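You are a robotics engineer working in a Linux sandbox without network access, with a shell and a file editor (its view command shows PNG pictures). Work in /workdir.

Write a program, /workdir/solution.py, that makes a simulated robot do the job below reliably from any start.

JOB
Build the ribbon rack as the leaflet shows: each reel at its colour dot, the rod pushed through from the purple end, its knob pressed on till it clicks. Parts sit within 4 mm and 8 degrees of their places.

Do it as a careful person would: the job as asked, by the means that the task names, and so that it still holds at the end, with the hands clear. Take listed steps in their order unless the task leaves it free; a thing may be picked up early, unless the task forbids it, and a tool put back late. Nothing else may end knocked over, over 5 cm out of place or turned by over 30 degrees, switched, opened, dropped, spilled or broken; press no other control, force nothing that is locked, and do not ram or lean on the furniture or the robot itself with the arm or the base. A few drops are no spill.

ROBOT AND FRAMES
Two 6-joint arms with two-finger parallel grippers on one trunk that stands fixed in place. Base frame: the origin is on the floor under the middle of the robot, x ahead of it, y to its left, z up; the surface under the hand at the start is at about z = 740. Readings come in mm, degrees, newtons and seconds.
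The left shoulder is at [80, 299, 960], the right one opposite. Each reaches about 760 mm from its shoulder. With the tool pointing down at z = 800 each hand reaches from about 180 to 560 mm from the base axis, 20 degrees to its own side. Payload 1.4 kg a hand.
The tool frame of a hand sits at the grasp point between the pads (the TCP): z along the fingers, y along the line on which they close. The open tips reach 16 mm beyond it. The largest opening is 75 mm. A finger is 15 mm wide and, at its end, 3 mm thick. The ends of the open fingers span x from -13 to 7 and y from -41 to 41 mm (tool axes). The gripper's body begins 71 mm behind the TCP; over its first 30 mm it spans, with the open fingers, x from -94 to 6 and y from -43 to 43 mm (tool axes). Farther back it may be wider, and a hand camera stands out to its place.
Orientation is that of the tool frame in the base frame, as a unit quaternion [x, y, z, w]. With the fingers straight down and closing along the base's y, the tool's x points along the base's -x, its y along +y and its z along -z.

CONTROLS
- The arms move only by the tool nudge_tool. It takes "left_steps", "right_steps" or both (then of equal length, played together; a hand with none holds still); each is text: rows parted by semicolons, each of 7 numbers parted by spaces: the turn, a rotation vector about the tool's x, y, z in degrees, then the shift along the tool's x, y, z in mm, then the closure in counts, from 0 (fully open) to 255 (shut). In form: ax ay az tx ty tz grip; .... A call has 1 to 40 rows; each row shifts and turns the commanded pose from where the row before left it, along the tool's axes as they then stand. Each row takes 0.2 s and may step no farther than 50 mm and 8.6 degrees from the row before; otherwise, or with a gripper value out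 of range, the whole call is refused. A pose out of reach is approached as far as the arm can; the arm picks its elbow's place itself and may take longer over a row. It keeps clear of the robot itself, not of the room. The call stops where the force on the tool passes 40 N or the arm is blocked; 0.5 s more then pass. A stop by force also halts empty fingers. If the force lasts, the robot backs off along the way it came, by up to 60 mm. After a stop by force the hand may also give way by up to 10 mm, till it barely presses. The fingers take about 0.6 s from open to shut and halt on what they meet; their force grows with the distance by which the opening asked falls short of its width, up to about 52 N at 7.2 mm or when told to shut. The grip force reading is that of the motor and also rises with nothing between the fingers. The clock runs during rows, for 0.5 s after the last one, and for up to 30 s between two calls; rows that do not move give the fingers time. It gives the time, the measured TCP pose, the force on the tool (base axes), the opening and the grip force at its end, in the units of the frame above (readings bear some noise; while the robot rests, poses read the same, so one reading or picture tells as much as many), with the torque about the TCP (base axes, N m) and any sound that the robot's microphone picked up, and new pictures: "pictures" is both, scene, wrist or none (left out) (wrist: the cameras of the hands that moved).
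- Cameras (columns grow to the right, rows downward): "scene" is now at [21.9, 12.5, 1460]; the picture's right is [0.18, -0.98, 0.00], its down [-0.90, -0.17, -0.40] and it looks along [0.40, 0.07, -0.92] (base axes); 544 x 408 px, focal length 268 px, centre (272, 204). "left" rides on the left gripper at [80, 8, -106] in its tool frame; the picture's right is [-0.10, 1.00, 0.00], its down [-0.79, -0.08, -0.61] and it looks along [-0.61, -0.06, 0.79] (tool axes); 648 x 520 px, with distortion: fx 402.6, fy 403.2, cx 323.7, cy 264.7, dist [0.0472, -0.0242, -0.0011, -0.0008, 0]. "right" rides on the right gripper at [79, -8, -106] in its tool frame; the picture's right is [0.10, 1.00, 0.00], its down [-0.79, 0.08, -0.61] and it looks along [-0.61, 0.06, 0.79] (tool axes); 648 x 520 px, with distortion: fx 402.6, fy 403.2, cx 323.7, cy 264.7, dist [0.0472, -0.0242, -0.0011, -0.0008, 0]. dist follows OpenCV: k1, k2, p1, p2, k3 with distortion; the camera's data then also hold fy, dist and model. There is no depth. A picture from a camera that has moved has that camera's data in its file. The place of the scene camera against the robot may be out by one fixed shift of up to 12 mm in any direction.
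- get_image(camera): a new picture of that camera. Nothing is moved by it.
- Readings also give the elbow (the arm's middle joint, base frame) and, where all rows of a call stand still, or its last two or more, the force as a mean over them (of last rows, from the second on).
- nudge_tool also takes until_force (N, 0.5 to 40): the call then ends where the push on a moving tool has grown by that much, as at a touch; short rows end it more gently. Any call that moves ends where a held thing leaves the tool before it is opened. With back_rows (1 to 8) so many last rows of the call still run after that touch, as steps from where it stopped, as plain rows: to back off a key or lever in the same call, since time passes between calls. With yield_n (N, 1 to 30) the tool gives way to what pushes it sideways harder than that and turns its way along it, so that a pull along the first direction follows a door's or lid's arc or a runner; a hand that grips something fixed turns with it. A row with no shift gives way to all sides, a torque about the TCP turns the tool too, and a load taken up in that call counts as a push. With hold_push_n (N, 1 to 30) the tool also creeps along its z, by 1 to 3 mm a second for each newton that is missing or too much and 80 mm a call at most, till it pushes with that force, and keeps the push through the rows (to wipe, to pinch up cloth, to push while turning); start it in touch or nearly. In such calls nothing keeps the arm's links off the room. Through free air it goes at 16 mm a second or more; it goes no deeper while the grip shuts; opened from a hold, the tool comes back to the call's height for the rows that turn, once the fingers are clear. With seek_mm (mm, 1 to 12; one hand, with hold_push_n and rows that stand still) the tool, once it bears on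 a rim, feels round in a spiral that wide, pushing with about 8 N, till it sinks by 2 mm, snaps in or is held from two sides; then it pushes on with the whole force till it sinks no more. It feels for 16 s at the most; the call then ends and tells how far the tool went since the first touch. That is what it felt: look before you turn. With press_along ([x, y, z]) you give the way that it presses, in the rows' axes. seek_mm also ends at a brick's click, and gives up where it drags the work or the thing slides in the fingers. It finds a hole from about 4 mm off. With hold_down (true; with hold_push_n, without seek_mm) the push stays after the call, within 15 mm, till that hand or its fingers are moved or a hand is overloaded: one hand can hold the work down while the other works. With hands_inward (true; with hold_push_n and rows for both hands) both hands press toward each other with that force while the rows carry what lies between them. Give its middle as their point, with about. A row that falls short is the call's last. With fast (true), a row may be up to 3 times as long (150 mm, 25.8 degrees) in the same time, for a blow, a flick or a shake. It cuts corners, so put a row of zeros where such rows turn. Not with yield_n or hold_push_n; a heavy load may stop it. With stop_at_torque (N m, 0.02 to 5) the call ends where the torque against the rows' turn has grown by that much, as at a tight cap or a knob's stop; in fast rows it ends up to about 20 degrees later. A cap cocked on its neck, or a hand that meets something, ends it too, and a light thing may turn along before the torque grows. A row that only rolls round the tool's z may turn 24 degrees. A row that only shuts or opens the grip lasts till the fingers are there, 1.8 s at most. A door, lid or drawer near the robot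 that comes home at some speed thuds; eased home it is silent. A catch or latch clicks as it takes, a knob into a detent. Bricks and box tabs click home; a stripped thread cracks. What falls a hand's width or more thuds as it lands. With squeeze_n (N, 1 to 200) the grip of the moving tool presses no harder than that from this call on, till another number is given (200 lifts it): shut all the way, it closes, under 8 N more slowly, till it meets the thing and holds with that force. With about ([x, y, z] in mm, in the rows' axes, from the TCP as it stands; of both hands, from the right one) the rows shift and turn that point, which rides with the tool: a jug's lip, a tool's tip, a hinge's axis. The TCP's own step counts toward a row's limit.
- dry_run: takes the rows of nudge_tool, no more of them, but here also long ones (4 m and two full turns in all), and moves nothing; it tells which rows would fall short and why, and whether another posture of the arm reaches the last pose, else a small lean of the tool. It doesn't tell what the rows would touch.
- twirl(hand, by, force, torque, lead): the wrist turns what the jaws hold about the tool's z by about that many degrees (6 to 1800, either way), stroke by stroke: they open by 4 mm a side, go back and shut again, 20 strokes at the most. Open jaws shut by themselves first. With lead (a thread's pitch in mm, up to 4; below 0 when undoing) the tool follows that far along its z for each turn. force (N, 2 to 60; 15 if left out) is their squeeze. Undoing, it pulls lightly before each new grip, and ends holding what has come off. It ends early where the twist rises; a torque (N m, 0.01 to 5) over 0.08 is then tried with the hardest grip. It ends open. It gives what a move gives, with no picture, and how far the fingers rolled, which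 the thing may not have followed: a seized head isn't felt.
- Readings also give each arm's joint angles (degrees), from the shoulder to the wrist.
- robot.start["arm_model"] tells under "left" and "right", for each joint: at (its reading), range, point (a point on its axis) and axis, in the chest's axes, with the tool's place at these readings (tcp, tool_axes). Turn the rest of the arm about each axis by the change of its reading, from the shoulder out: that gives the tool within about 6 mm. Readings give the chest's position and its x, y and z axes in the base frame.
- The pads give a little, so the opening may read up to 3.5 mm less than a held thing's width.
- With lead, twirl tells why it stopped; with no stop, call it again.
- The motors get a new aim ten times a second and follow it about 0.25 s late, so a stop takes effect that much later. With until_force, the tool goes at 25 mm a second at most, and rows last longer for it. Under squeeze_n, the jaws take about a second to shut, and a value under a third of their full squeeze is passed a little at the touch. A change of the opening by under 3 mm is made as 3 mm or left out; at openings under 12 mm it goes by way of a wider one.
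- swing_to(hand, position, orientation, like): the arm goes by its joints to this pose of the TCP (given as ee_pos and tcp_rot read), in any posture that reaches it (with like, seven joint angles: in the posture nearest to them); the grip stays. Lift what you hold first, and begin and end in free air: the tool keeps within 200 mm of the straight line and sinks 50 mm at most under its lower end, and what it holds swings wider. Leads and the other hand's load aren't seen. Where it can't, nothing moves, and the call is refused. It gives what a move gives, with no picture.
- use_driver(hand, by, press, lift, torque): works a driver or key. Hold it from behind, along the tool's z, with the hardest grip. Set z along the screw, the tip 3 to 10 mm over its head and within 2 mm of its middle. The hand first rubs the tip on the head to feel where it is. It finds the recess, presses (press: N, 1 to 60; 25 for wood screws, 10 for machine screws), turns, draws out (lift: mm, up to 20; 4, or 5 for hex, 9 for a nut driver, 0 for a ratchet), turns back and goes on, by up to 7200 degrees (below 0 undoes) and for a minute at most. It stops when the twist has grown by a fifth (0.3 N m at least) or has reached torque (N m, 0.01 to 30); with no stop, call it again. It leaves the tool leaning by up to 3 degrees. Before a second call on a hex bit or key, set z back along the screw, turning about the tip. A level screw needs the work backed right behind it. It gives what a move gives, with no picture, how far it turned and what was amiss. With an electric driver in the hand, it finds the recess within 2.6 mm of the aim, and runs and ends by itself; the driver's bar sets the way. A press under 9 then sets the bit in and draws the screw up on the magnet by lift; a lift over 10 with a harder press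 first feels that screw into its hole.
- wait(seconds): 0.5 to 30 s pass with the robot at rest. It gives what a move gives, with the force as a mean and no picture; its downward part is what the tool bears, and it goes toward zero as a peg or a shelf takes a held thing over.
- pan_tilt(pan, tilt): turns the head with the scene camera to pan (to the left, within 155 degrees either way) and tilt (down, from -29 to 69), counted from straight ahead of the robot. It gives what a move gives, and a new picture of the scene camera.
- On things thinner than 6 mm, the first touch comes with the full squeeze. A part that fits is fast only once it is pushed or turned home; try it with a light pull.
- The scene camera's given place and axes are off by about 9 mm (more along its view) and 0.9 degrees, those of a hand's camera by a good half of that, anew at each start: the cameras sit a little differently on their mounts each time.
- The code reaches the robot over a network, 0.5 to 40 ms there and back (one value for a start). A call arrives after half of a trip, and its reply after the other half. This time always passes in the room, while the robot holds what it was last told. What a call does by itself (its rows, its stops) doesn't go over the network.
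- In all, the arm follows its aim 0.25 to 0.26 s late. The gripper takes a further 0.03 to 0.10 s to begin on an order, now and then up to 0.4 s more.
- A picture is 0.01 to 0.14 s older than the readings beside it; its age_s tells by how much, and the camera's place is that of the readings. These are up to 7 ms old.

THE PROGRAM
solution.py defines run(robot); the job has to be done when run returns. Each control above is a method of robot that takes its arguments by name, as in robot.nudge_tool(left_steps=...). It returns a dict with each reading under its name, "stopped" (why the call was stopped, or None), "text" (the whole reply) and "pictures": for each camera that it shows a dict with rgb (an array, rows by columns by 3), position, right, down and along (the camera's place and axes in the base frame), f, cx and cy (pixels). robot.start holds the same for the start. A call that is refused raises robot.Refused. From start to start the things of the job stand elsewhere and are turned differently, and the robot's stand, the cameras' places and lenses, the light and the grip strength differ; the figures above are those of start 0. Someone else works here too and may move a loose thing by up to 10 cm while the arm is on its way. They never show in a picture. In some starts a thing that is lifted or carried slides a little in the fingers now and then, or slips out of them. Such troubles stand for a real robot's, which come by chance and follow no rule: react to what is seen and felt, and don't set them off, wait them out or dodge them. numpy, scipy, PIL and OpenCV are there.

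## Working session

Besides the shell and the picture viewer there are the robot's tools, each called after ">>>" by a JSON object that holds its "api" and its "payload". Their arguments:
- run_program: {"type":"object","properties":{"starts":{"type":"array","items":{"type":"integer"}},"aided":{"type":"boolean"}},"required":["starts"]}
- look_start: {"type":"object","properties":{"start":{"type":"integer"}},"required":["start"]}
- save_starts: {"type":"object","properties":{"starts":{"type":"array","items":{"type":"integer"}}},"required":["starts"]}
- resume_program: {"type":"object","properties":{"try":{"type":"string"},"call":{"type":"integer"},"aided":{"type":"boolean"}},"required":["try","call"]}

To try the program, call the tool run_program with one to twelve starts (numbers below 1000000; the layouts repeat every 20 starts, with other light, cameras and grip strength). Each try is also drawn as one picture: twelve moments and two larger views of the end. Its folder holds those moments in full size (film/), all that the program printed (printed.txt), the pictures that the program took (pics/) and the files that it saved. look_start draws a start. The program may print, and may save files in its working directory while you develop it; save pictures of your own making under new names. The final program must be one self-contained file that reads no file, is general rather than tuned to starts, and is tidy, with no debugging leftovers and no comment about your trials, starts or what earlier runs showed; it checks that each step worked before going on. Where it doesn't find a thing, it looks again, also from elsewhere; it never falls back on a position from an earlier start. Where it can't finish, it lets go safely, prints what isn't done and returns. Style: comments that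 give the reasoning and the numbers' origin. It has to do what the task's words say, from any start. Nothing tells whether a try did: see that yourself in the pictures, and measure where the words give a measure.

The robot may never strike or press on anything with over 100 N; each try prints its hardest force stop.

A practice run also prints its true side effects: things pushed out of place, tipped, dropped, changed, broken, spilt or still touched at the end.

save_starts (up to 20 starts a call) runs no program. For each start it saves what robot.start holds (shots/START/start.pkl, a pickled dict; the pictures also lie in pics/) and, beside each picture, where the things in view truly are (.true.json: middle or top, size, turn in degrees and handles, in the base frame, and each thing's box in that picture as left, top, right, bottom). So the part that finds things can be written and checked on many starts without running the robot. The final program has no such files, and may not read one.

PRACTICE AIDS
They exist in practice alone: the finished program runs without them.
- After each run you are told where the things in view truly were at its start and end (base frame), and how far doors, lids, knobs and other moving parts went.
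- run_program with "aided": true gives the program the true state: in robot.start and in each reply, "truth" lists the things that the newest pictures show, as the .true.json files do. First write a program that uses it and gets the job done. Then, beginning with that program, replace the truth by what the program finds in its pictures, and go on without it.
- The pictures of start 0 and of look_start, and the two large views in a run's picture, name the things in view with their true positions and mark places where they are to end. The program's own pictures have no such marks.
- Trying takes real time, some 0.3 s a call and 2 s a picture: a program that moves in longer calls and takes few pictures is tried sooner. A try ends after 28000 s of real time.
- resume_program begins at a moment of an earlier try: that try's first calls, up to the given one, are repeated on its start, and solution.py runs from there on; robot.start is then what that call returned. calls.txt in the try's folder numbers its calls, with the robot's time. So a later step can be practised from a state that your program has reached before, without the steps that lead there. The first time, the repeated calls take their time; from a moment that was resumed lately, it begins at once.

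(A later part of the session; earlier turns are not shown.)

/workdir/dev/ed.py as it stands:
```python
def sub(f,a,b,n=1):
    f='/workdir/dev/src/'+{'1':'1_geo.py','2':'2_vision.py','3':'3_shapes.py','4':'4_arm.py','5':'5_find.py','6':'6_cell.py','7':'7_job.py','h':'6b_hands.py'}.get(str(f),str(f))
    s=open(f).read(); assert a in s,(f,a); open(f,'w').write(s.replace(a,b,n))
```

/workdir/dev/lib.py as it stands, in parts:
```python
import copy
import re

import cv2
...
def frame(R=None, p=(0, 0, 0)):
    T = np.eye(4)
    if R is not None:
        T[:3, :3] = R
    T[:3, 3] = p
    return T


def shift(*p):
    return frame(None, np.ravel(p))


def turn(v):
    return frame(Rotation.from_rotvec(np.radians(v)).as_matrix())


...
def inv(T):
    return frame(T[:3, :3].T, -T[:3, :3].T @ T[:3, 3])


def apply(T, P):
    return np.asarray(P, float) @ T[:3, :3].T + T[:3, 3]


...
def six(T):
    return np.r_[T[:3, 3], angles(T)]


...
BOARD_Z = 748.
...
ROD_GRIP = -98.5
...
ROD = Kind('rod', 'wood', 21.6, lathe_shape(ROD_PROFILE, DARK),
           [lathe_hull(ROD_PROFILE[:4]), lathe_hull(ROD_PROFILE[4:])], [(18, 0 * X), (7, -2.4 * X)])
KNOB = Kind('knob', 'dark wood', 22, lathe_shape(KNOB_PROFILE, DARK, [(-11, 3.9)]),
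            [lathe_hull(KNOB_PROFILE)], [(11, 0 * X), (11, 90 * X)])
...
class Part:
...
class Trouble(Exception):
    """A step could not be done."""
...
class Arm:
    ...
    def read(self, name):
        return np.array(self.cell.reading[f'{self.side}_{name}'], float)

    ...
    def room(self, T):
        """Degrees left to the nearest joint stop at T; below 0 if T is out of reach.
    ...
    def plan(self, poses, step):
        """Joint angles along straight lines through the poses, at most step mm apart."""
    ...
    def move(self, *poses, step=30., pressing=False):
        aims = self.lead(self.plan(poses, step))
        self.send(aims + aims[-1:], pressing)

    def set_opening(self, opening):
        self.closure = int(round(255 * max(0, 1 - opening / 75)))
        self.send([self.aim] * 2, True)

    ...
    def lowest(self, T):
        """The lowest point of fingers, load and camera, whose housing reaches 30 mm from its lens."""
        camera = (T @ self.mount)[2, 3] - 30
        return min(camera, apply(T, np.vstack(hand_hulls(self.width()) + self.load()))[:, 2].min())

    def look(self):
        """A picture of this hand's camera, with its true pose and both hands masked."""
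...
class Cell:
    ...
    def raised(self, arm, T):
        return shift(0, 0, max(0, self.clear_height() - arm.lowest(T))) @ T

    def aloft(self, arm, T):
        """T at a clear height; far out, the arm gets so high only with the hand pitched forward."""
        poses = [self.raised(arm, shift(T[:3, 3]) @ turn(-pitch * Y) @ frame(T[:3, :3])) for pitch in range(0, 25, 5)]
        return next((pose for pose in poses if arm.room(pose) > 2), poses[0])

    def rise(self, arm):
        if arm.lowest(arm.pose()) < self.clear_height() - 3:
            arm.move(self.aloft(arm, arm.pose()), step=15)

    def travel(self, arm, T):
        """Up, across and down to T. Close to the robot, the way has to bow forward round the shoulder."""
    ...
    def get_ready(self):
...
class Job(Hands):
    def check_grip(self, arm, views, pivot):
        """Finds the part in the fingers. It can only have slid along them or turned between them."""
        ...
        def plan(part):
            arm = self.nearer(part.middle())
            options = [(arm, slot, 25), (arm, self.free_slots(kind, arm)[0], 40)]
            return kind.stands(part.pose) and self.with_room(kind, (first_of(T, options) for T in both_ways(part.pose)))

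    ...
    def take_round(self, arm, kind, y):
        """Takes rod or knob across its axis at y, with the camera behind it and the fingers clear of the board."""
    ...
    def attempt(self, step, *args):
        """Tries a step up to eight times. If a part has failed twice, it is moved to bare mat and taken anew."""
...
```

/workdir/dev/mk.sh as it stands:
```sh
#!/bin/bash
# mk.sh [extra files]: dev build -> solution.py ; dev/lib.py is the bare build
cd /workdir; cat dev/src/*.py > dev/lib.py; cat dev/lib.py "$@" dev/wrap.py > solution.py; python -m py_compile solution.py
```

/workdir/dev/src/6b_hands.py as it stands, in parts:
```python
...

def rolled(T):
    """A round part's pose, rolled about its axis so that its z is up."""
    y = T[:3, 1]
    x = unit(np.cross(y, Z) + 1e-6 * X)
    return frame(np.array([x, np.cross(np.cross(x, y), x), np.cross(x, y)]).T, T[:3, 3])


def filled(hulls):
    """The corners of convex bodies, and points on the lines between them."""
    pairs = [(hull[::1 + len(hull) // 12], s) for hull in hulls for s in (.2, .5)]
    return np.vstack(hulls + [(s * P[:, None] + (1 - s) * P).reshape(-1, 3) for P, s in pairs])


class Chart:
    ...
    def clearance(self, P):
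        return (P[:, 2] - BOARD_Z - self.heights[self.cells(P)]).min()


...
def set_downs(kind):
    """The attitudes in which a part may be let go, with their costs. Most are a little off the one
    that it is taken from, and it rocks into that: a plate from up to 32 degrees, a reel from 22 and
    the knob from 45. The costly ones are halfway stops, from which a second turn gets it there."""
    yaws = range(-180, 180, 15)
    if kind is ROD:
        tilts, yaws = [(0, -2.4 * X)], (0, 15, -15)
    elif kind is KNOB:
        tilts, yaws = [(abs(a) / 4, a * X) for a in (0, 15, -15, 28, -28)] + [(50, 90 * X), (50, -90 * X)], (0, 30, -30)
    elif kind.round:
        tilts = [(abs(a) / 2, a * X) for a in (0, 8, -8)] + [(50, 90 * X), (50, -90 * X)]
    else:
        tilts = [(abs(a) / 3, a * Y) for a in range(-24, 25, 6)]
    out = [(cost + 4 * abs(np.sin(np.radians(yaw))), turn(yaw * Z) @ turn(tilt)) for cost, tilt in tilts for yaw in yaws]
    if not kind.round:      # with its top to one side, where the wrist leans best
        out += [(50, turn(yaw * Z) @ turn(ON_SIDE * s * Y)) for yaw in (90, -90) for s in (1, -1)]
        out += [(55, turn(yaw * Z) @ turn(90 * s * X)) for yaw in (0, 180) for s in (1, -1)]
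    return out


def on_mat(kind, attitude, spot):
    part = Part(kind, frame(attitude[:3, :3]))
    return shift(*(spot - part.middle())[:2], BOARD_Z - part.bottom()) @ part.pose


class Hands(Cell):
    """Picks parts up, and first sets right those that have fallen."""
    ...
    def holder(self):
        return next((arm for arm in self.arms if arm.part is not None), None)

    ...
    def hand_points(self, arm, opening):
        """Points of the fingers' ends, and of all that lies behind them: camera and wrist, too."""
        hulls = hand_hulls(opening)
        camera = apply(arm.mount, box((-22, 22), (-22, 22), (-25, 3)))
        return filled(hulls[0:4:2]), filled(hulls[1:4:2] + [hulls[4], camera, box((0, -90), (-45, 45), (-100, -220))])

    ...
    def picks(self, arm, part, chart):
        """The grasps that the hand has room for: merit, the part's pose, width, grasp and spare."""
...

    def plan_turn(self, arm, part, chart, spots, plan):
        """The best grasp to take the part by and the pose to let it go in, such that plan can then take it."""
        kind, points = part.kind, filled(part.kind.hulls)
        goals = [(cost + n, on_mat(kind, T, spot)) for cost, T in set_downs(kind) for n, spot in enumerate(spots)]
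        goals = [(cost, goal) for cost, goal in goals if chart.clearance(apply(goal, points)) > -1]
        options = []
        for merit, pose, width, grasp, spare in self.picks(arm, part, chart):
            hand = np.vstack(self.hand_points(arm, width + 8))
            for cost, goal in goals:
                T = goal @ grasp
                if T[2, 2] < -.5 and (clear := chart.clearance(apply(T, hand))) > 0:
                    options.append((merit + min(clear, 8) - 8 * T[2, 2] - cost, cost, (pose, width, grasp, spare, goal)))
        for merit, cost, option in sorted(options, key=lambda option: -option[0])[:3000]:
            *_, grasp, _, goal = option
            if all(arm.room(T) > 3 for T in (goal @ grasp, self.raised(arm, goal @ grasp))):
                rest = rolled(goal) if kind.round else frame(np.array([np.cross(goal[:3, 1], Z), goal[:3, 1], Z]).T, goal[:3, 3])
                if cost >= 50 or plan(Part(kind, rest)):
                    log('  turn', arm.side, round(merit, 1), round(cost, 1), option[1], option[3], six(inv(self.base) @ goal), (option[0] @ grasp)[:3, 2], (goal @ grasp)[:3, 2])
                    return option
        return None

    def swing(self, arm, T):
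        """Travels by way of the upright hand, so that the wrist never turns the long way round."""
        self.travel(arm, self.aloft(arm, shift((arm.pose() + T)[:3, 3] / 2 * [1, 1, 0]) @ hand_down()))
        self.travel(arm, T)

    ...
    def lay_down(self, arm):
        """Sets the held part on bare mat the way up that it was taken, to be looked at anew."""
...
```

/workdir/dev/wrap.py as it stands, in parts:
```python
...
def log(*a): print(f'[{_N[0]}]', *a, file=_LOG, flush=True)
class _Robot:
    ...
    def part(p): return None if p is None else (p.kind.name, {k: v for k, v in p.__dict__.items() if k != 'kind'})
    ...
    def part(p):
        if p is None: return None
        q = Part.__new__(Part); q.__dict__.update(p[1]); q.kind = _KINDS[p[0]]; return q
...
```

```bash
cd /workdir; python - <<'E'
import sys; sys.path.insert(0,'dev')
from ed import sub
s=open('dev/src/6b_hands.py').read()
a=s.index("    def plan_turn("); b=s.index("    def swing(")
s=s[:a]+'''    def plan_turn(self, arm, part, chart, spots, plan, dearest=np.inf):
        """The best grasp to take the part by and the pose to let it go in, such that plan can then
        take it, at once or after a second turn."""
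        kind, points = part.kind, filled(part.kind.hulls)
        goals = [(cost + n, on_mat(kind, T, spot)) for cost, T in set_downs(kind) for n, spot in enumerate(spots)]
        goals = [(cost, goal) for cost, goal in goals if cost < dearest and chart.clearance(apply(goal, points)) > -1]

        @functools.cache
        def leads_on(n):
            cost, goal = goals[n]
            if cost >= HALFWAY:
                return self.plan_turn(arm, Part(kind, goal), chart, spots, plan, HALFWAY)
            return plan(Part(kind, shift(goal[:3, 3]) @ turn(np.degrees(np.arctan2(-goal[0, 1], goal[1, 1])) * Z)))

        options = []
        for merit, pose, width, grasp, spare in self.picks(arm, part, chart):
            hand = np.vstack(self.hand_points(arm, width + 8))
            for n, (cost, goal) in enumerate(goals):
                T = goal @ grasp
                if T[2, 2] < -.5 and (clear := chart.clearance(apply(T, hand))) > 0:
                    options.append((merit + min(clear, 8) - 8 * T[2, 2] - cost, n, T, (pose, width, grasp, spare, goal)))
        options.sort(key=lambda option: -option[0])
        for merit, n, T, option in options[:1500] + [each for each in options[1500:] if goals[each[1]][0] >= HALFWAY]:
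            if arm.room(T) > 3 and arm.room(self.raised(arm, T)) > 3 and leads_on(n):
                log('  turn', arm.side, round(merit, 1), round(goals[n][0], 1), option[1], option[3], six(inv(self.base) @ option[4]), (option[0] @ option[2])[:3, 2], T[:3, 2])
                return option
        return None

'''+s[b:]
s=s.replace("[(50, 90 * X), (50, -90 * X)]","[(HALFWAY, 90 * X), (HALFWAY, -90 * X)]").replace("[(50, turn(yaw","[(HALFWAY, turn(yaw").replace("[(55, turn(yaw","[(HALFWAY + 5, turn(yaw")
s=s.replace("def rolled(T):","HALFWAY = 50      # the cost of a set-down that needs a second turn\n\n\ndef rolled(T):",1)
open('dev/src/6b_hands.py','w').write(s)
sub(1,"import copy\n","import copy\nimport functools\n")
E
dev/mk.sh; dev/py < /tmp/t2.py 2>&1 | sed 's/  */ /g' | cut -c1-200
cat > dev/exp_drop.py <<'E'

# ---- experiment: injected drops
_RNG = [None]; _DROP = [None]
_T0 = Hands.take
def _take(s, arm, part, *a):
    _T0(s, arm, part, *a)
    if _DROP[0] is None: return
    (target, tilt), _DROP[0], rng = _DROP[0], None, _RNG[0]
    s.rise(arm); here = arm.pose(); now = here @ arm.grip
    step = (apply(s.base, [*target, 0]) - now[:3, 3]) * [1, 1, 0] * (rng.uniform(.05, 1) if not tilt else rng.uniform(.75, 1))
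    T = shift(here[:3, 3] + step) @ turn(tilt * rng.choice([-1, 1]) * X + rng.uniform(-40, 40) * Z * bool(tilt)) @ frame(here[:3, :3])
    s.travel(arm, s.aloft(arm, T))
    if tilt: arm.move(shift(0, 0, BOARD_Z + 25 - arm.lowest(arm.pose())) @ arm.pose(), step=10)
    log('DROP', part.kind.name, six(inv(s.base) @ arm.pose() @ arm.grip))
    arm.set_opening(part.kind.width + 5); s.robot.wait(seconds=1); arm.move(shift(0, 0, 40) @ arm.pose()); arm.set_opening(0)
    raise Trouble('injected')
Hands.take = _take
def run(robot):
    job = Job(robot); job.get_ready(); _RNG[0] = rng = np.random.default_rng(int(abs(job.left.offsets[0]) * 1e5))
    def retake(arm, kind, y):
        if arm.part is None: job.take_round(arm, kind, y)
        job.check_grip(arm, [arm.look()], -93 * Y if kind is ROD else np.zeros(3)); job.lay_down(arm); job.astray = False
    tests = [(((-30, -118), 0), job.fit_plate, 5), (((-40, -140), 35), job.fit_plate, 4), (((-30, -118), 0), job.fit_plate, 3),
             (((4, -62), 0), job.fit_reel, 'purple'), (((-30, 135), 35), job.fit_reel, 'red'),
             (((80, 145), 0), retake, job.left, KNOB, 3), (((4, -230), 0), retake, job.right, ROD, ROD_GRIP)]
    k = rng.integers(7); res = []
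    for drop, *step in tests[k:] + tests[:k]:
        _DROP[0] = drop; n = _N[0]; log('TEST', drop, step[-1])
        try: job.attempt(*step); res.append((step[-1], 'ok', _N[0] - n))
        except Exception as e:
            log('FAILED', _tb.format_exc()[-700:]); res.append((step[-1], str(e)[:50], _N[0] - n)); job.astray = False
            if job.holder(): break
        if _N[0] > 1150: break
    print(res)
E
dev/mk.sh dev/exp_drop.py
```

```text
025_start100
 divider [ 0. 110. 0.] 1s right 15.3 11.0 6 8 [ 85.72 -132.38 3.42 -0.27 23.9 0.72] [-0.58 0. -0.81] [ 0.78 0. -0.63]
 divider [-148. 0. 103.] 1s right 17.7 8.0 6 8 [ 106.48 -190.11 3.56 -0.27 23.9 0.72] [ 0.58 -0. -0.81] [ 0.78 0. -0.63]
 divider [90. 0. 0.] 2s right 29.3 0.0 40 8 [ 107.79 -190.1 -1.33 0.15 -0.17 -179.24] [ 0. 0.64 -0.77] [-0. 0.77 -0.64]
 divider [69. 69. 69.] 3s right -30.5 55 40 8 [ 107.64 -177.12 -12.35 89.89 0.52 0.67] [-0.26 0. -0.97] [ 0. 0.26 -0.97]
 divider [ 0. 127. 127.] 3s right -24.5 55 46 8 [ 107.64 -177.12 -12.35 89.89 0.52 0.67] [-0. 0. -1.] [ 0. -0. -1.]
 divider [ 69. -69. -69.] 3s right -30.4 55 46 8 [ 107.64 -177.12 -12.35 89.89 0.52 0.67] [-0.17 -0. -0.98] [ 0. -0.17 -0.98]
 red reel [90. 0. 0.] 4s left 22.6 5.0 54.0 8 [130.21 230.26 12.18 1.28 11.7 165.37] [ 0.41 -0.41 -0.82] [ 0.19 0.71 -0.68]
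 knob [90. 0. 0.] 5s left 27.6 7.0 21.2 8 [130.27 227.39 -1.93 27.89 0.09 0.77] [-0.17 -0.62 -0.77] [-0. -0.37 -0.93]
 knob [-90. 0. 0.] 5s left 26.1 7.0 21.2 8 [130.27 227.38 -3.43 -28.11 -0.28 0.72] [-0.17 -0.62 -0.77] [-0. 0.37 -0.93]
 knob [ 0. 0. 170.] 1s left 34.3 0.0 21.2 8 [130.29 226.23 -5.48 -0.11 -0.1 0.76] [ 0.03 0.17 -0.98] [-0. -0.17 -0.98]
 rod [ -2. -2. 100.] 2s right 32.7 0.0 8 8 [ 107.8 -190.05 -7.48 -2.51 -0.11 0.76] [-0.13 -0.02 -0.99] [-0. 0.13 -0.99]
025_start105
 divider [ 0. 110. 0.] 3s right -12.0 50 6 8 [ -96.91 -133.1 6.8 -85.05 83.27 59.12] [-0.01 0. -1. ] [-0. -0.01 -1. ]
 divider [-148. 0. 103.] 2s right 23.5 10.0 6 8 [ -95.98 -123.78 3.59 -31.5 7.93 148.29] [ 0.58 -0. -0.81] [-0.67 0.39 -0.63]
 divider [90. 0. 0.] 1s right 23.9 6.0 40 8 [ 77.34 -143.51 -1.3 0.05 0.18 -163.81] [ 0. 0.64 -0.77] [-0.2 0.74 -0.64]
 divider [69. 69. 69.] 5s right -26.5 57 46 8 [ 104.2 -279.96 -12.59 90.12 0.92 0.95] [ 0. 0. -1.] [ 0. -0. -1.]
 divider [ 0. 127. 127.] 5s right -26.5 57 46 8 [ 104.2 -279.96 -12.59 90.12 0.92 0.95] [-0. 0. -1.] [ 0. -0. -1.]
 divider [ 69. -69. -69.] 1s right 22.6 6.0 40 8 [ 77.34 -143.51 -1.3 0.05 0.18 -163.81] [ 0.64 0. -0.77] [-0.2 0.74 -0.64]
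 red reel [90. 0. 0.] 4s left 19.9 6.0 54.0 8 [-100.08 -77.22 13.07 2.73 10.38 150.89] [ 0.45 -0.45 -0.77] [ 0.33 0.58 -0.74]
 knob [90. 0. 0.] 4s left 25.8 3.8 21.2 8 [-100.09 -76.56 -2.32 15.12 0.14 1.19] [ 0. 0.5 -0.87] [ 0. -0.71 -0.71]
 knob [-90. 0. 0.] 4s left 26.1 7.0 21.2 8 [-100.1 -76.04 -2.55 -27.87 -0.31 1.17] [-0.17 -0.62 -0.77] [-0. 0.37 -0.93]
 knob [ 0. 0. 170.] 1s left 34.3 0.0 21.2 8 [-100.07 -77.18 -4.6 0.12 -0.02 1.19] [-0.03 -0.17 -0.98] [ 0. 0.17 -0.98]
 rod [ -2. -2. 100.] 3s right 30.7 2.0 8 8 [ 99.22 -233.01 -7.64 -2.27 -0.04 1.19] [-0.13 -0.02 -0.99] [-0. 0.13 -0.99]
```

```bash
cd /workdir; ls; wc -l dev/src/*.py dev/exp_drop.py dev/wrap.py solution.py; cat dev/exp_drop.py; cat dev/wrap.py
```

```text
__pycache__
dev
pics
runs
shots
solution.py
start0
    79 dev/src/1_geo.py
   210 dev/src/2_vision.py
   227 dev/src/3_shapes.py
   297 dev/src/4_arm.py
   207 dev/src/5_find.py
   280 dev/src/6_cell.py
   315 dev/src/6b_hands.py
   522 dev/src/7_job.py
    34 dev/exp_drop.py
    95 dev/wrap.py
  2266 solution.py
  4532 total

# ---- experiment: injected drops
_RNG = [None]; _DROP = [None]
_T0 = Hands.take
def _take(s, arm, part, *a):
    _T0(s, arm, part, *a)
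    if _DROP[0] is None: return
    (target, tilt), _DROP[0], rng = _DROP[0], None, _RNG[0]
    s.rise(arm); here = arm.pose(); now = here @ arm.grip
    step = (apply(s.base, [*target, 0]) - now[:3, 3]) * [1, 1, 0] * (rng.uniform(.05, 1) if not tilt else rng.uniform(.75, 1))
    T = shift(here[:3, 3] + step) @ turn(tilt * rng.choice([-1, 1]) * X + rng.uniform(-40, 40) * Z * bool(tilt)) @ frame(here[:3, :3])
    s.travel(arm, s.aloft(arm, T))
    if tilt: arm.move(shift(0, 0, BOARD_Z + 25 - arm.lowest(arm.pose())) @ arm.pose(), step=10)
    log('DROP', part.kind.name, six(inv(s.base) @ arm.pose() @ arm.grip))
    arm.set_opening(part.kind.width + 5); s.robot.wait(seconds=1); arm.move(shift(0, 0, 40) @ arm.pose()); arm.set_opening(0)
    raise Trouble('injected')
Hands.take = _take
def run(robot):
    job = Job(robot); job.get_ready(); _RNG[0] = rng = np.random.default_rng(int(abs(job.left.offsets[0]) * 1e5))
    def retake(arm, kind, y):
        if arm.part is None: job.take_round(arm, kind, y)
        job.check_grip(arm, [arm.look()], -93 * Y if kind is ROD else np.zeros(3)); job.lay_down(arm); job.astray = False
    tests = [(((-30, -118), 0), job.fit_plate, 5), (((-40, -140), 35), job.fit_plate, 4), (((-30, -118), 0), job.fit_plate, 3),
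             (((4, -62), 0), job.fit_reel, 'purple'), (((-30, 135), 35), job.fit_reel, 'red'),
             (((80, 145), 0), retake, job.left, KNOB, 3), (((4, -230), 0), retake, job.right, ROD, ROD_GRIP)]
    k = rng.integers(7); res = []
    for drop, *step in tests[k:] + tests[:k]:
        _DROP[0] = drop; n = _N[0]; log('TEST', drop, step[-1])
        try: job.attempt(*step); res.append((step[-1], 'ok', _N[0] - n))
        except Exception as e:
            log('FAILED', _tb.format_exc()[-700:]); res.append((step[-1], str(e)[:50], _N[0] - n)); job.astray = False
            if job.holder(): break
        if _N[0] > 1150: break
    print(res)

# ======================================================== dev logging (not part of the program)
import pickle as _pk, time as _tm, traceback as _tb
np.set_printoptions(suppress=True, linewidth=220, precision=2)
_LOG = open('log.txt', 'w'); _VIEWS = []; _N = [0]
def log(*a): print(f'[{_N[0]}]', *a, file=_LOG, flush=True)
class _Robot:
    def __init__(s, r): s._r = r; s.start = r.start; s.Refused = r.Refused; s.truth = r.start.get('truth')
    def __getattr__(s, k):
        f = getattr(s._r, k)
        def g(**kw):
            _snap(); _N[0] += 1
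            r = f(**kw)
            if r.get('truth') and k == 'get_image': s.truth = r['truth']; _watch(s.truth)
            extra = [l for l in r.get('text', '').split('\n') if l and not l.startswith(('time', 'left_', 'right_', 'chest', 'head pan', 'left joints allow', 'right joints allow', 'taken', 'stops so far'))]
            if k == 'dry_run' and 'short' not in r.get('text', ''): return r
            if k != 'get_image' and (extra or r.get('stopped')): log('  >>', k, r.get('stopped'), '|'.join(extra)[:400])
            return r
        return g
def _pack(keep=0):
    for i, v in enumerate(_VIEWS[:len(_VIEWS) - keep]):
        if not isinstance(v, dict): _VIEWS[i] = dict(n=v.n, pic=v.pic, rgb=cv2.imencode('.png', v.rgb.astype(np.uint8))[1], pose=v.pose, free=cv2.imencode('.png', v.free)[1], marks=v.marks)
_V0 = View.__init__
def _vinit(s, pic):
    _V0(s, pic); s.n = _N[0]; s.pic = {k: v for k, v in pic.items() if k != 'rgb'}; s.marks = []; _VIEWS.append(s); _pack(3)
View.__init__ = _vinit
_F0 = Fit.__init__
def _finit(s, sights, T, *a, **k):
    _F0(s, sights, T, *a, **k)
    for v, shape in sights:
        P, e, n, w = find_edges(v, s.pose, shape, 2)
        if len(P):
            uv = v.project(s.pose, P); v.marks.append((uv.astype(np.float32), (abs(np.sum((uv - e) * n, 1)) < 1) & (w > .15), s.pose, v.pose.copy()))
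Fit.__init__ = _finit
_JL = []
_P0 = Cell.play
def _play(s, aims, pressing=False, **o):
    pre = {a: (a.motors(), a.aim.copy()) for a in aims}; r = False
    try: _P0(s, aims, pressing, **o); r = True
    finally:
      for a in aims: _JL.append(dict(n=_N[0], side=a.side, q0=pre[a][0], a0=pre[a][1], aims=np.array(aims[a]), q=a.motors(), ok=r, o=o, pressing=pressing, W=np.r_[a.read('wrist_force'), a.read('ft_torque')], J=a.chain(a.q())[1], T=a.pose(), t=s.reading['time']))
Cell.play = _play
_run = run
def run(robot):
    try: _run(_Robot(robot))
    except Exception: log(_tb.format_exc()); print(_tb.format_exc()[-600:])
    finally:
        _pack(); _pk.dump(_VIEWS, open('views.pkl', 'wb'))
        _pk.dump(_JL, open('joints.pkl', 'wb')); _snap(); _pk.dump(_STATES, open('states.pkl', 'wb'))
# ---- checkpoints: the job's state as it stands after each call (taken just before the next one)
import io as _io, base64 as _b64
_KINDS = {k.name: k for k in [END_PLATE, DIVIDER, ROD, KNOB, *REELS.values()]}
_STATES = {}; _JOB = []
_C0 = Cell.__init__
def _cinit(s, robot): _C0(s, robot); _JOB[:] = [s]
Cell.__init__ = _cinit
def _snap():
    if not _JOB: return
    j = _JOB[0]
    def part(p): return None if p is None else (p.kind.name, {k: v for k, v in p.__dict__.items() if k != 'kind'})
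    arms = [dict({k: v for k, v in a.__dict__.items() if k not in ('cell', 'robot', 'part')}, part=part(a.part)) for a in j.arms]
    rest = {k: v for k, v in j.__dict__.items() if k not in ('robot', 'reading', 'arms', 'left', 'right', 'built', 'loose') and not callable(v)}
    try: _STATES[_N[0]] = _pk.dumps(dict(arms=arms, rest=rest, built=[part(p) for p in j.built], loose=[part(p) for p in j.loose], reading={k: v for k, v in j.reading.items() if k not in ('pictures', 'truth')}))
    except Exception as e: pass
def restore(robot, blob, n):
    st = _pk.loads(_b64.b64decode(blob)); _N[0] = n
    def part(p):
        if p is None: return None
        q = Part.__new__(Part); q.__dict__.update(p[1]); q.kind = _KINDS[p[0]]; return q
    robot.start = dict(st['reading'], **{k: v for k, v in robot.start.items() if k not in ('arm_model',)})
    j = Job(robot); j.__dict__.update(st['rest']); j.built = [part(p) for p in st['built']]; j.loose = [part(p) for p in st['loose']]
    for a, d in zip(j.arms, st['arms']): a.__dict__.update(d); a.part = part(d['part'])
    return j
# ---- truth watcher (aided runs)
_G0 = Cell.get_ready
def _ready(s):
    _watch(s.robot.start.get('truth', [])); _G0(s); log('ready', six(s.base))
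    if 'rack base' in _SEEN: tb = _SEEN['rack base'][0]; _W[:] = [shift(tb[0], tb[1], 765.5) @ inv(s.base)]; log('true base', tb)
Cell.get_ready = _ready
_SEEN = {}; _W = [np.eye(4)]
def _watch(truth):
    j = _JOB[0] if _JOB else None
    for t in truth:
        if 'centre' not in t: continue
        c = np.array(t['centre'], float); old = _SEEN.setdefault(t['name'], [])
        held = None
        if j is not None:
            for a in j.arms:
                if a.part is not None:
                    mid = apply(_W[0] @ a.pose() @ a.grip, [0, 0, 0 if a.part.kind.round else 13])
                    if a.part.kind.name.split()[-1] in t['name'] and norm(mid - c) < 25: held = mid
        if held is not None: log('    T held', t['name'], c - held, t.get('yaw'), t.get('tilt')); continue
        if not any(norm(c - o) < 2.5 for o in old):
            if _N[0] > 45: log('    T new', t['name'], c, t.get('yaw'), t.get('tilt'))
            old.append(c)
```

```bash
cd /workdir; cat dev/src/6_cell.py
```

```text
# ---------------------------------------------------------------- the work cell

END_ON = (3, 1, 2, .5, .5, 1)     # the base's spread from beyond an end, where y can hardly be seen


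class Cell:
    """Both arms, and what is known of the things before them."""

    def __init__(self, robot):
        self.robot, self.reading = robot, dict(robot.start)
        self.arms = self.left, self.right = Arm(self, 'left'), Arm(self, 'right')
        self.base = None             # the rack's base, where it was last seen
        self.built = []              # parts on the rack, with their poses in the base's frame
        self.loose = []              # parts that were seen lying about
        self.lost_at = np.zeros(3)   # where a search begins
        self.astray = False          # whether a part has slipped and lies about
        self.awkward = False         # whether the part at hand is to be moved to bare mat first
        self.failed = []             # tool poses at which a fallen part was not to be had
        self.clicked = False

    def note(self, reply):
        self.reading.update(reply)
        self.clicked |= 'click' in reply['text'] or 'snap' in reply['text']
        return reply

    def other(self, arm):
        return self.left if arm is self.right else self.right

    def nearer(self, point):
        return self.left if point[1] > 0 else self.right

    def play(self, aims, pressing=False):
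        """Plays the joint aims of one or both arms."""
        for i in range(0, max(map(len, aims.values())), 40):
            some = {arm: path[i:i + 40] for arm, path in aims.items()}
            before = {arm: arm.motors() for arm in some}
            steps = {f'{arm.side}_steps': arm.rows(path) for arm, path in some.items()}
            try:
                reply = self.note(self.robot.nudge_tool(**steps, pictures='none'))
            except self.robot.Refused as refusal:
                raise Trouble(str(refusal))
            short = re.search(r'out of reach.*?row (\d+)', reply['text'])
            for arm, path in some.items():
                last_run = ([arm.aim] + path)[int(short[1]) - 1] if short else None
                arm.played(before[arm], path, not (reply['stopped'] or short), pressing)
                if short and pressing and not reply['stopped']:     # unlike a stop, that leaves the push on
                    arm.aim = last_run
            if reply['stopped'] or short:
                raise Trouble(reply['stopped']) if reply['stopped'] else OutOfReach(arm)

    def allows(self, aims):
        """Whether the robot would play these aims; it keeps its arms off itself and each other."""
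        steps = {f'{arm.side}_steps': arm.rows(path[::-1 - len(path) // 40][::-1]) for arm, path in aims.items()}
        return 'short' not in self.robot.dry_run(**steps)['text']

    # -- getting about

    def clear_height(self):
        """16 mm over all that stands on the board: the arms may sag by 10 mm on their way."""
        reels = any(part.kind.round for part in self.built)
        return BOARD_Z + 16 + (BASE_HEIGHT + 54 if reels else 58)

    def raised(self, arm, T):
        return shift(0, 0, max(0, self.clear_height() - arm.lowest(T))) @ T

    def aloft(self, arm, T):
        """T at a clear height; far out, the arm gets so high only with the hand pitched forward."""
        poses = [self.raised(arm, shift(T[:3, 3]) @ turn(-pitch * Y) @ frame(T[:3, :3])) for pitch in range(0, 25, 5)]
        return next((pose for pose in poses if arm.room(pose) > 2), poses[0])

    def rise(self, arm):
        if arm.lowest(arm.pose()) < self.clear_height() - 3:
            arm.move(self.aloft(arm, arm.pose()), step=15)

    def travel(self, arm, T):
        """Up, across and down to T. Close to the robot, the way has to bow forward round the shoulder."""
        self.rise(arm)
        up, over = arm.pose(), self.aloft(arm, T)
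        for bow in 0, 40, 90:
            way = [self.aloft(arm, shift(4 * s * (1 - s) * bow * X) @ between(up, over, s)) for s in (.25, .5, .75, 1)]
            if self.allows({arm: arm.lead(arm.plan(way, 30))}):
                break
        else:
            raise OutOfReach(arm)
        arm.move(*way)
        if norm(gap(over, T)) > 3:
            arm.move(T, step=12)

    def let_go(self, arm, spare):
        """Opens by spare on either side, once the hand no longer presses."""
        arm.relax()
        arm.part = None
        arm.set_opening(arm.span + 2 * spare + .6)

    def step_back(self, arm):
        """Lets go of the rod's head or the knob, and draws off from that end of the rack."""
        self.let_go(arm, 6)
        arm.move(shift(0, 10 * arm.sign, 30) @ arm.pose(), step=8)
        arm.set_opening(75)

    def park(self, arm):
        """Beside its own shoulder, where the other arm has the whole board to itself."""
        if arm.part in self.built:
            self.step_back(arm)
        T = shift(270, 400 * arm.sign, 940) @ hand_down()
        if norm(gap(T, arm.pose())) > 30:
            self.travel(arm, T)

    def make_room(self, arm, point):
        """Parks the other arm, unless that holds the rod and stays 250 mm from the point."""
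        other = self.other(arm)
        holds_rod = other.part is not None and other.part.kind is ROD
        if not holds_rod or other.part in self.built and abs(point[1] - other.pose()[1, 3]) < 250:
            self.park(other)

    def least_pitch(self, arm, poses, most, room=5):
        """The least pitch, forward before backward, at which the arm reaches all of poses(pitch), or None."""
        for pitch in *range(0, most + 1, 5), -5, -10, -15, -20:
            if all(arm.room(T) > room for T in poses(pitch)):
                return pitch
        return None

    def view_from(self, arm, target, yaw, lean, distance, below=23.):
        """Looks at the target, turned by yaw towards the arm's own side; None if it can't get there."""
        def pose(pitch):
            aspect = hand_down(-arm.sign * yaw, lean, pitch)
            return self.raised(arm, arm.viewpoint(target, aspect, distance, below))
        pitch = self.least_pitch(arm, lambda pitch: [pose(pitch)], 45, 8)
        if pitch is None:
            return None
        try:
            self.travel(arm, pose(pitch))
        except OutOfReach:
            return None
        return arm.look()

    # -- the base as the common reference

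    def get_ready(self):
        for arm in self.arms:
            if arm.find_mount(self.robot.start['pictures'][arm.side]) < .5:
                raise Trouble(f'the {arm.side} camera does not make out its fingers')
        T = self.search_base(self.left, bare_base)
        self.base = shift(T[0, 3], T[1, 3], BOARD_Z + BASE_HEIGHT) @ turn(angles(T)[2] * Z)
        for arm in self.arms:
            self.calibrate(arm)
        self.recentre()

    def search_base(self, arm, finder):
        """The spots lie half a view apart and cover what both arms reach."""
        spots = [np.array([x, y, BOARD_Z]) for y in (0, 220, -220) for x in (370, 520, 230)]
        for spot in spots if self.base is None else [self.base[:3, 3]] + spots:
            self.make_room(arm, spot + 150 * arm.sign * Y)
            view = self.view_from(arm, spot, 0 if self.base is None else 50, 0, 380)
            T = view and finder(view)
            if T is not None:
                return T
        raise Trouble('the base is nowhere to be seen')

    def calibrate(self, arm):
        """Looks at the base from all sides that the arm will work from."""
        self.park(self.other(arm))
        sights = []
        for yaw, lean, y, distance in ((10, 15, 0, 360), (-15, 25, 30, 270), (45, 5, -30, 300), (85, 20, 0, 280),
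                                       (75, 40, 30, 390), (30, 30, 20, 240), (0, 5, -40, 230)):
            view = self.view_from(arm, apply(self.base, -arm.sign * y * Y), yaw, lean, distance)
            seen = view and bare_base(view)
            if seen is not None:
                sights.append((arm.q(), self.base @ inv(seen) @ arm.pose()))
                miss = arm.learn(sights)
        if len(sights) < 4:
            raise Trouble(f'the {arm.side} camera does not make out the base')
        log('cal', len(sights), abs(miss[:-9]).reshape(-1, 6).max(1), arm.offsets, arm.moved)

    def recentre(self):
        """So far the frame is that of the first rough sight of the base. The shoulders stand within
        a few millimetres of where the model has them, which sets it right."""
        told = np.array([arm.points[0] for arm in self.arms]) * [1, 1, 0]
        seen = told + [arm.moved * [1, 1, 0] for arm in self.arms]
        yaw = np.degrees(np.cross(unit(seen[0] - seen[1]), unit(told[0] - told[1]))[2])
        change = shift(told.mean(0)) @ turn(yaw * Z) @ shift(-seen.mean(0))
        self.base = change @ self.base
        for arm in self.arms:
            arm.offsets = arm.offsets + np.eye(6)[0] * yaw * arm.axes[0, 2]
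            arm.moved = apply(change, arm.points[0] + arm.moved) - arm.points[0]

    def base_in(self, view, spread=(5, 5, 3, .6, .6, 1.5)):
        """The base's pose as this view has it, or None. Seen from beyond an end, the rack hides
        most of its base, and the end plate there helps out."""
        view = view.without([apply(arm.pose(), hull) for arm in self.arms for hull in arm.load()])
        hidden = [hull for part in self.built for hull in part.hulls()]
        near = [(view, placed(END_PLATE.in_slot, part.pose)) for part in self.built
                if part.kind is END_PLATE and view.eye(self.base)[1] / part.pose[1, 3] > 1.8]

        def fit(prior):
            T = prior
            for reaches in (10, 5), (3, 2):
                last = Fit([(view.without(hidden, T), base_shape)] + near, T, spread, reaches, prior)
                T = last.pose
            return last

        best = fit(self.base)
        if best.share < .8:
            whole = [(view.without(hidden, self.base), base_shape)] + near
            guesses = best_shift(whole, self.base, (16, 1), (16, 1), (0, 1)), *bases_from_dots(view)
            best = max([best] + [fit(T) for T in guesses], key=lambda f: f.count)
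        log('   base', six(inv(self.base) @ best.pose), best.count, round(best.share, 2))
        # A steeply pitched camera has only the far edge and an end in view; then nearly all has to fit.
        return best.pose if best.count > 12 and best.share > (.55 if best.count > 30 else .8) else None

    def see_base(self, arm, *spread):
        """Takes the base from this hand's camera, so that what is left of the arm's error drops out."""
        view = arm.look()
        base = self.base_in(view, *spread)
        if base is None or norm(gap(base, self.base)) > 15:
            raise Trouble('the base is not where it was')
        self.base = base
        return view

    # -- the loose parts

    def rack(self):
        return [apply(self.base, hull) for hull in BASE_HULLS + [h for part in self.built for h in part.hulls()]]

    def neighbours(self, part):
        return [hull for other in self.loose if norm(other.middle() - part.middle()) > 35 for hull in other.hulls()]

    def survey(self, spot):
        """Notes the parts around a spot, from a height that shows 180 x 500 mm below the fingers."""
        arm = self.nearer(spot)
        self.make_room(arm, spot)
        view = self.view_from(arm, spot, 0, 0, 345, 18)
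        if view is None:
            return None
        view = view.without([apply(arm.pose(), hull) for hull in arm.load()])
        kinds = [kind for kind in KINDS if not kind.round or all(part.kind is not kind for part in self.built)]
        for parts in sightings(view, kinds, self.rack()):
            log('  saw', [part.kind.name for part in parts], six(inv(self.base) @ parts[0].pose))
            self.loose = [old for old in self.loose if norm(old.middle() - parts[0].middle()) > 20]
            self.loose += {part.kind: part for part in reversed(parts)}.values()
        return view

    def inspect(self, arm, part):
        """The part as close views from different sides have it, or None if it isn't there.
        Two views will do if neither the rack nor a finger gets in their way."""
        self.make_room(arm, part.middle())
        clear, hidden = [], []
        for yaw in 75, 0, 40, -30, -60:
            view = len(clear) < 2 and self.view_from(arm, part.middle(), yaw, 8, 330 if part.kind is ROD else 240, 21)
            if view:
                shown = view.without(self.rack()).shows(view.project(np.eye(4), np.vstack(part.hulls())))
                (clear if shown.mean() > .85 else hidden).append(view)
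        found = make_out(clear + hidden, part.kind, part.middle(), self.rack(), self.neighbours(part))
        on_rack = [apply(self.base, built.middle()) for built in self.built if built.kind is part.kind]
        return found if found and all(norm(found.middle() - middle) > 8 for middle in on_rack) else None

    def find(self, kind, arm=None):
        """A loose part of this kind. Of several, one that has gone astray comes first, and else the
        nearest, as the hand's camera has to pass over it to get at the others. If it is not where it was
        seen, the board is searched, and once more from other spots, as something may have hidden it."""
        def turn_of(part):
            return norm(part.middle() - self.lost_at) if self.astray else part.pose[0, 3]

        spots = []
        for xs, ys in ((-50, 90), (-240, 0, 240)), ((-120, 20, 140), (-320, -120, 120, 320)):
            spots += sorted((apply(self.base, [x, y, -BASE_HEIGHT]) for x in xs for y in ys),
                            key=lambda spot: norm(spot - self.lost_at))
        for spot in [None] + spots:
            if spot is not None:
                self.survey(spot)
            for seen in sorted((part for part in self.loose if part.kind is kind), key=turn_of):
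                self.loose.remove(seen)
                part = self.inspect(arm or self.nearer(seen.middle()), seen)
                self.lost_at = (part or seen).middle()
                if part is not None:
                    log('found', kind.name, six(inv(self.base) @ part.pose))
                    self.loose = [old for old in self.loose if norm(old.middle() - part.middle()) > 20]
                    return part
        raise Trouble(f'the {kind.name} is nowhere to be seen')
```

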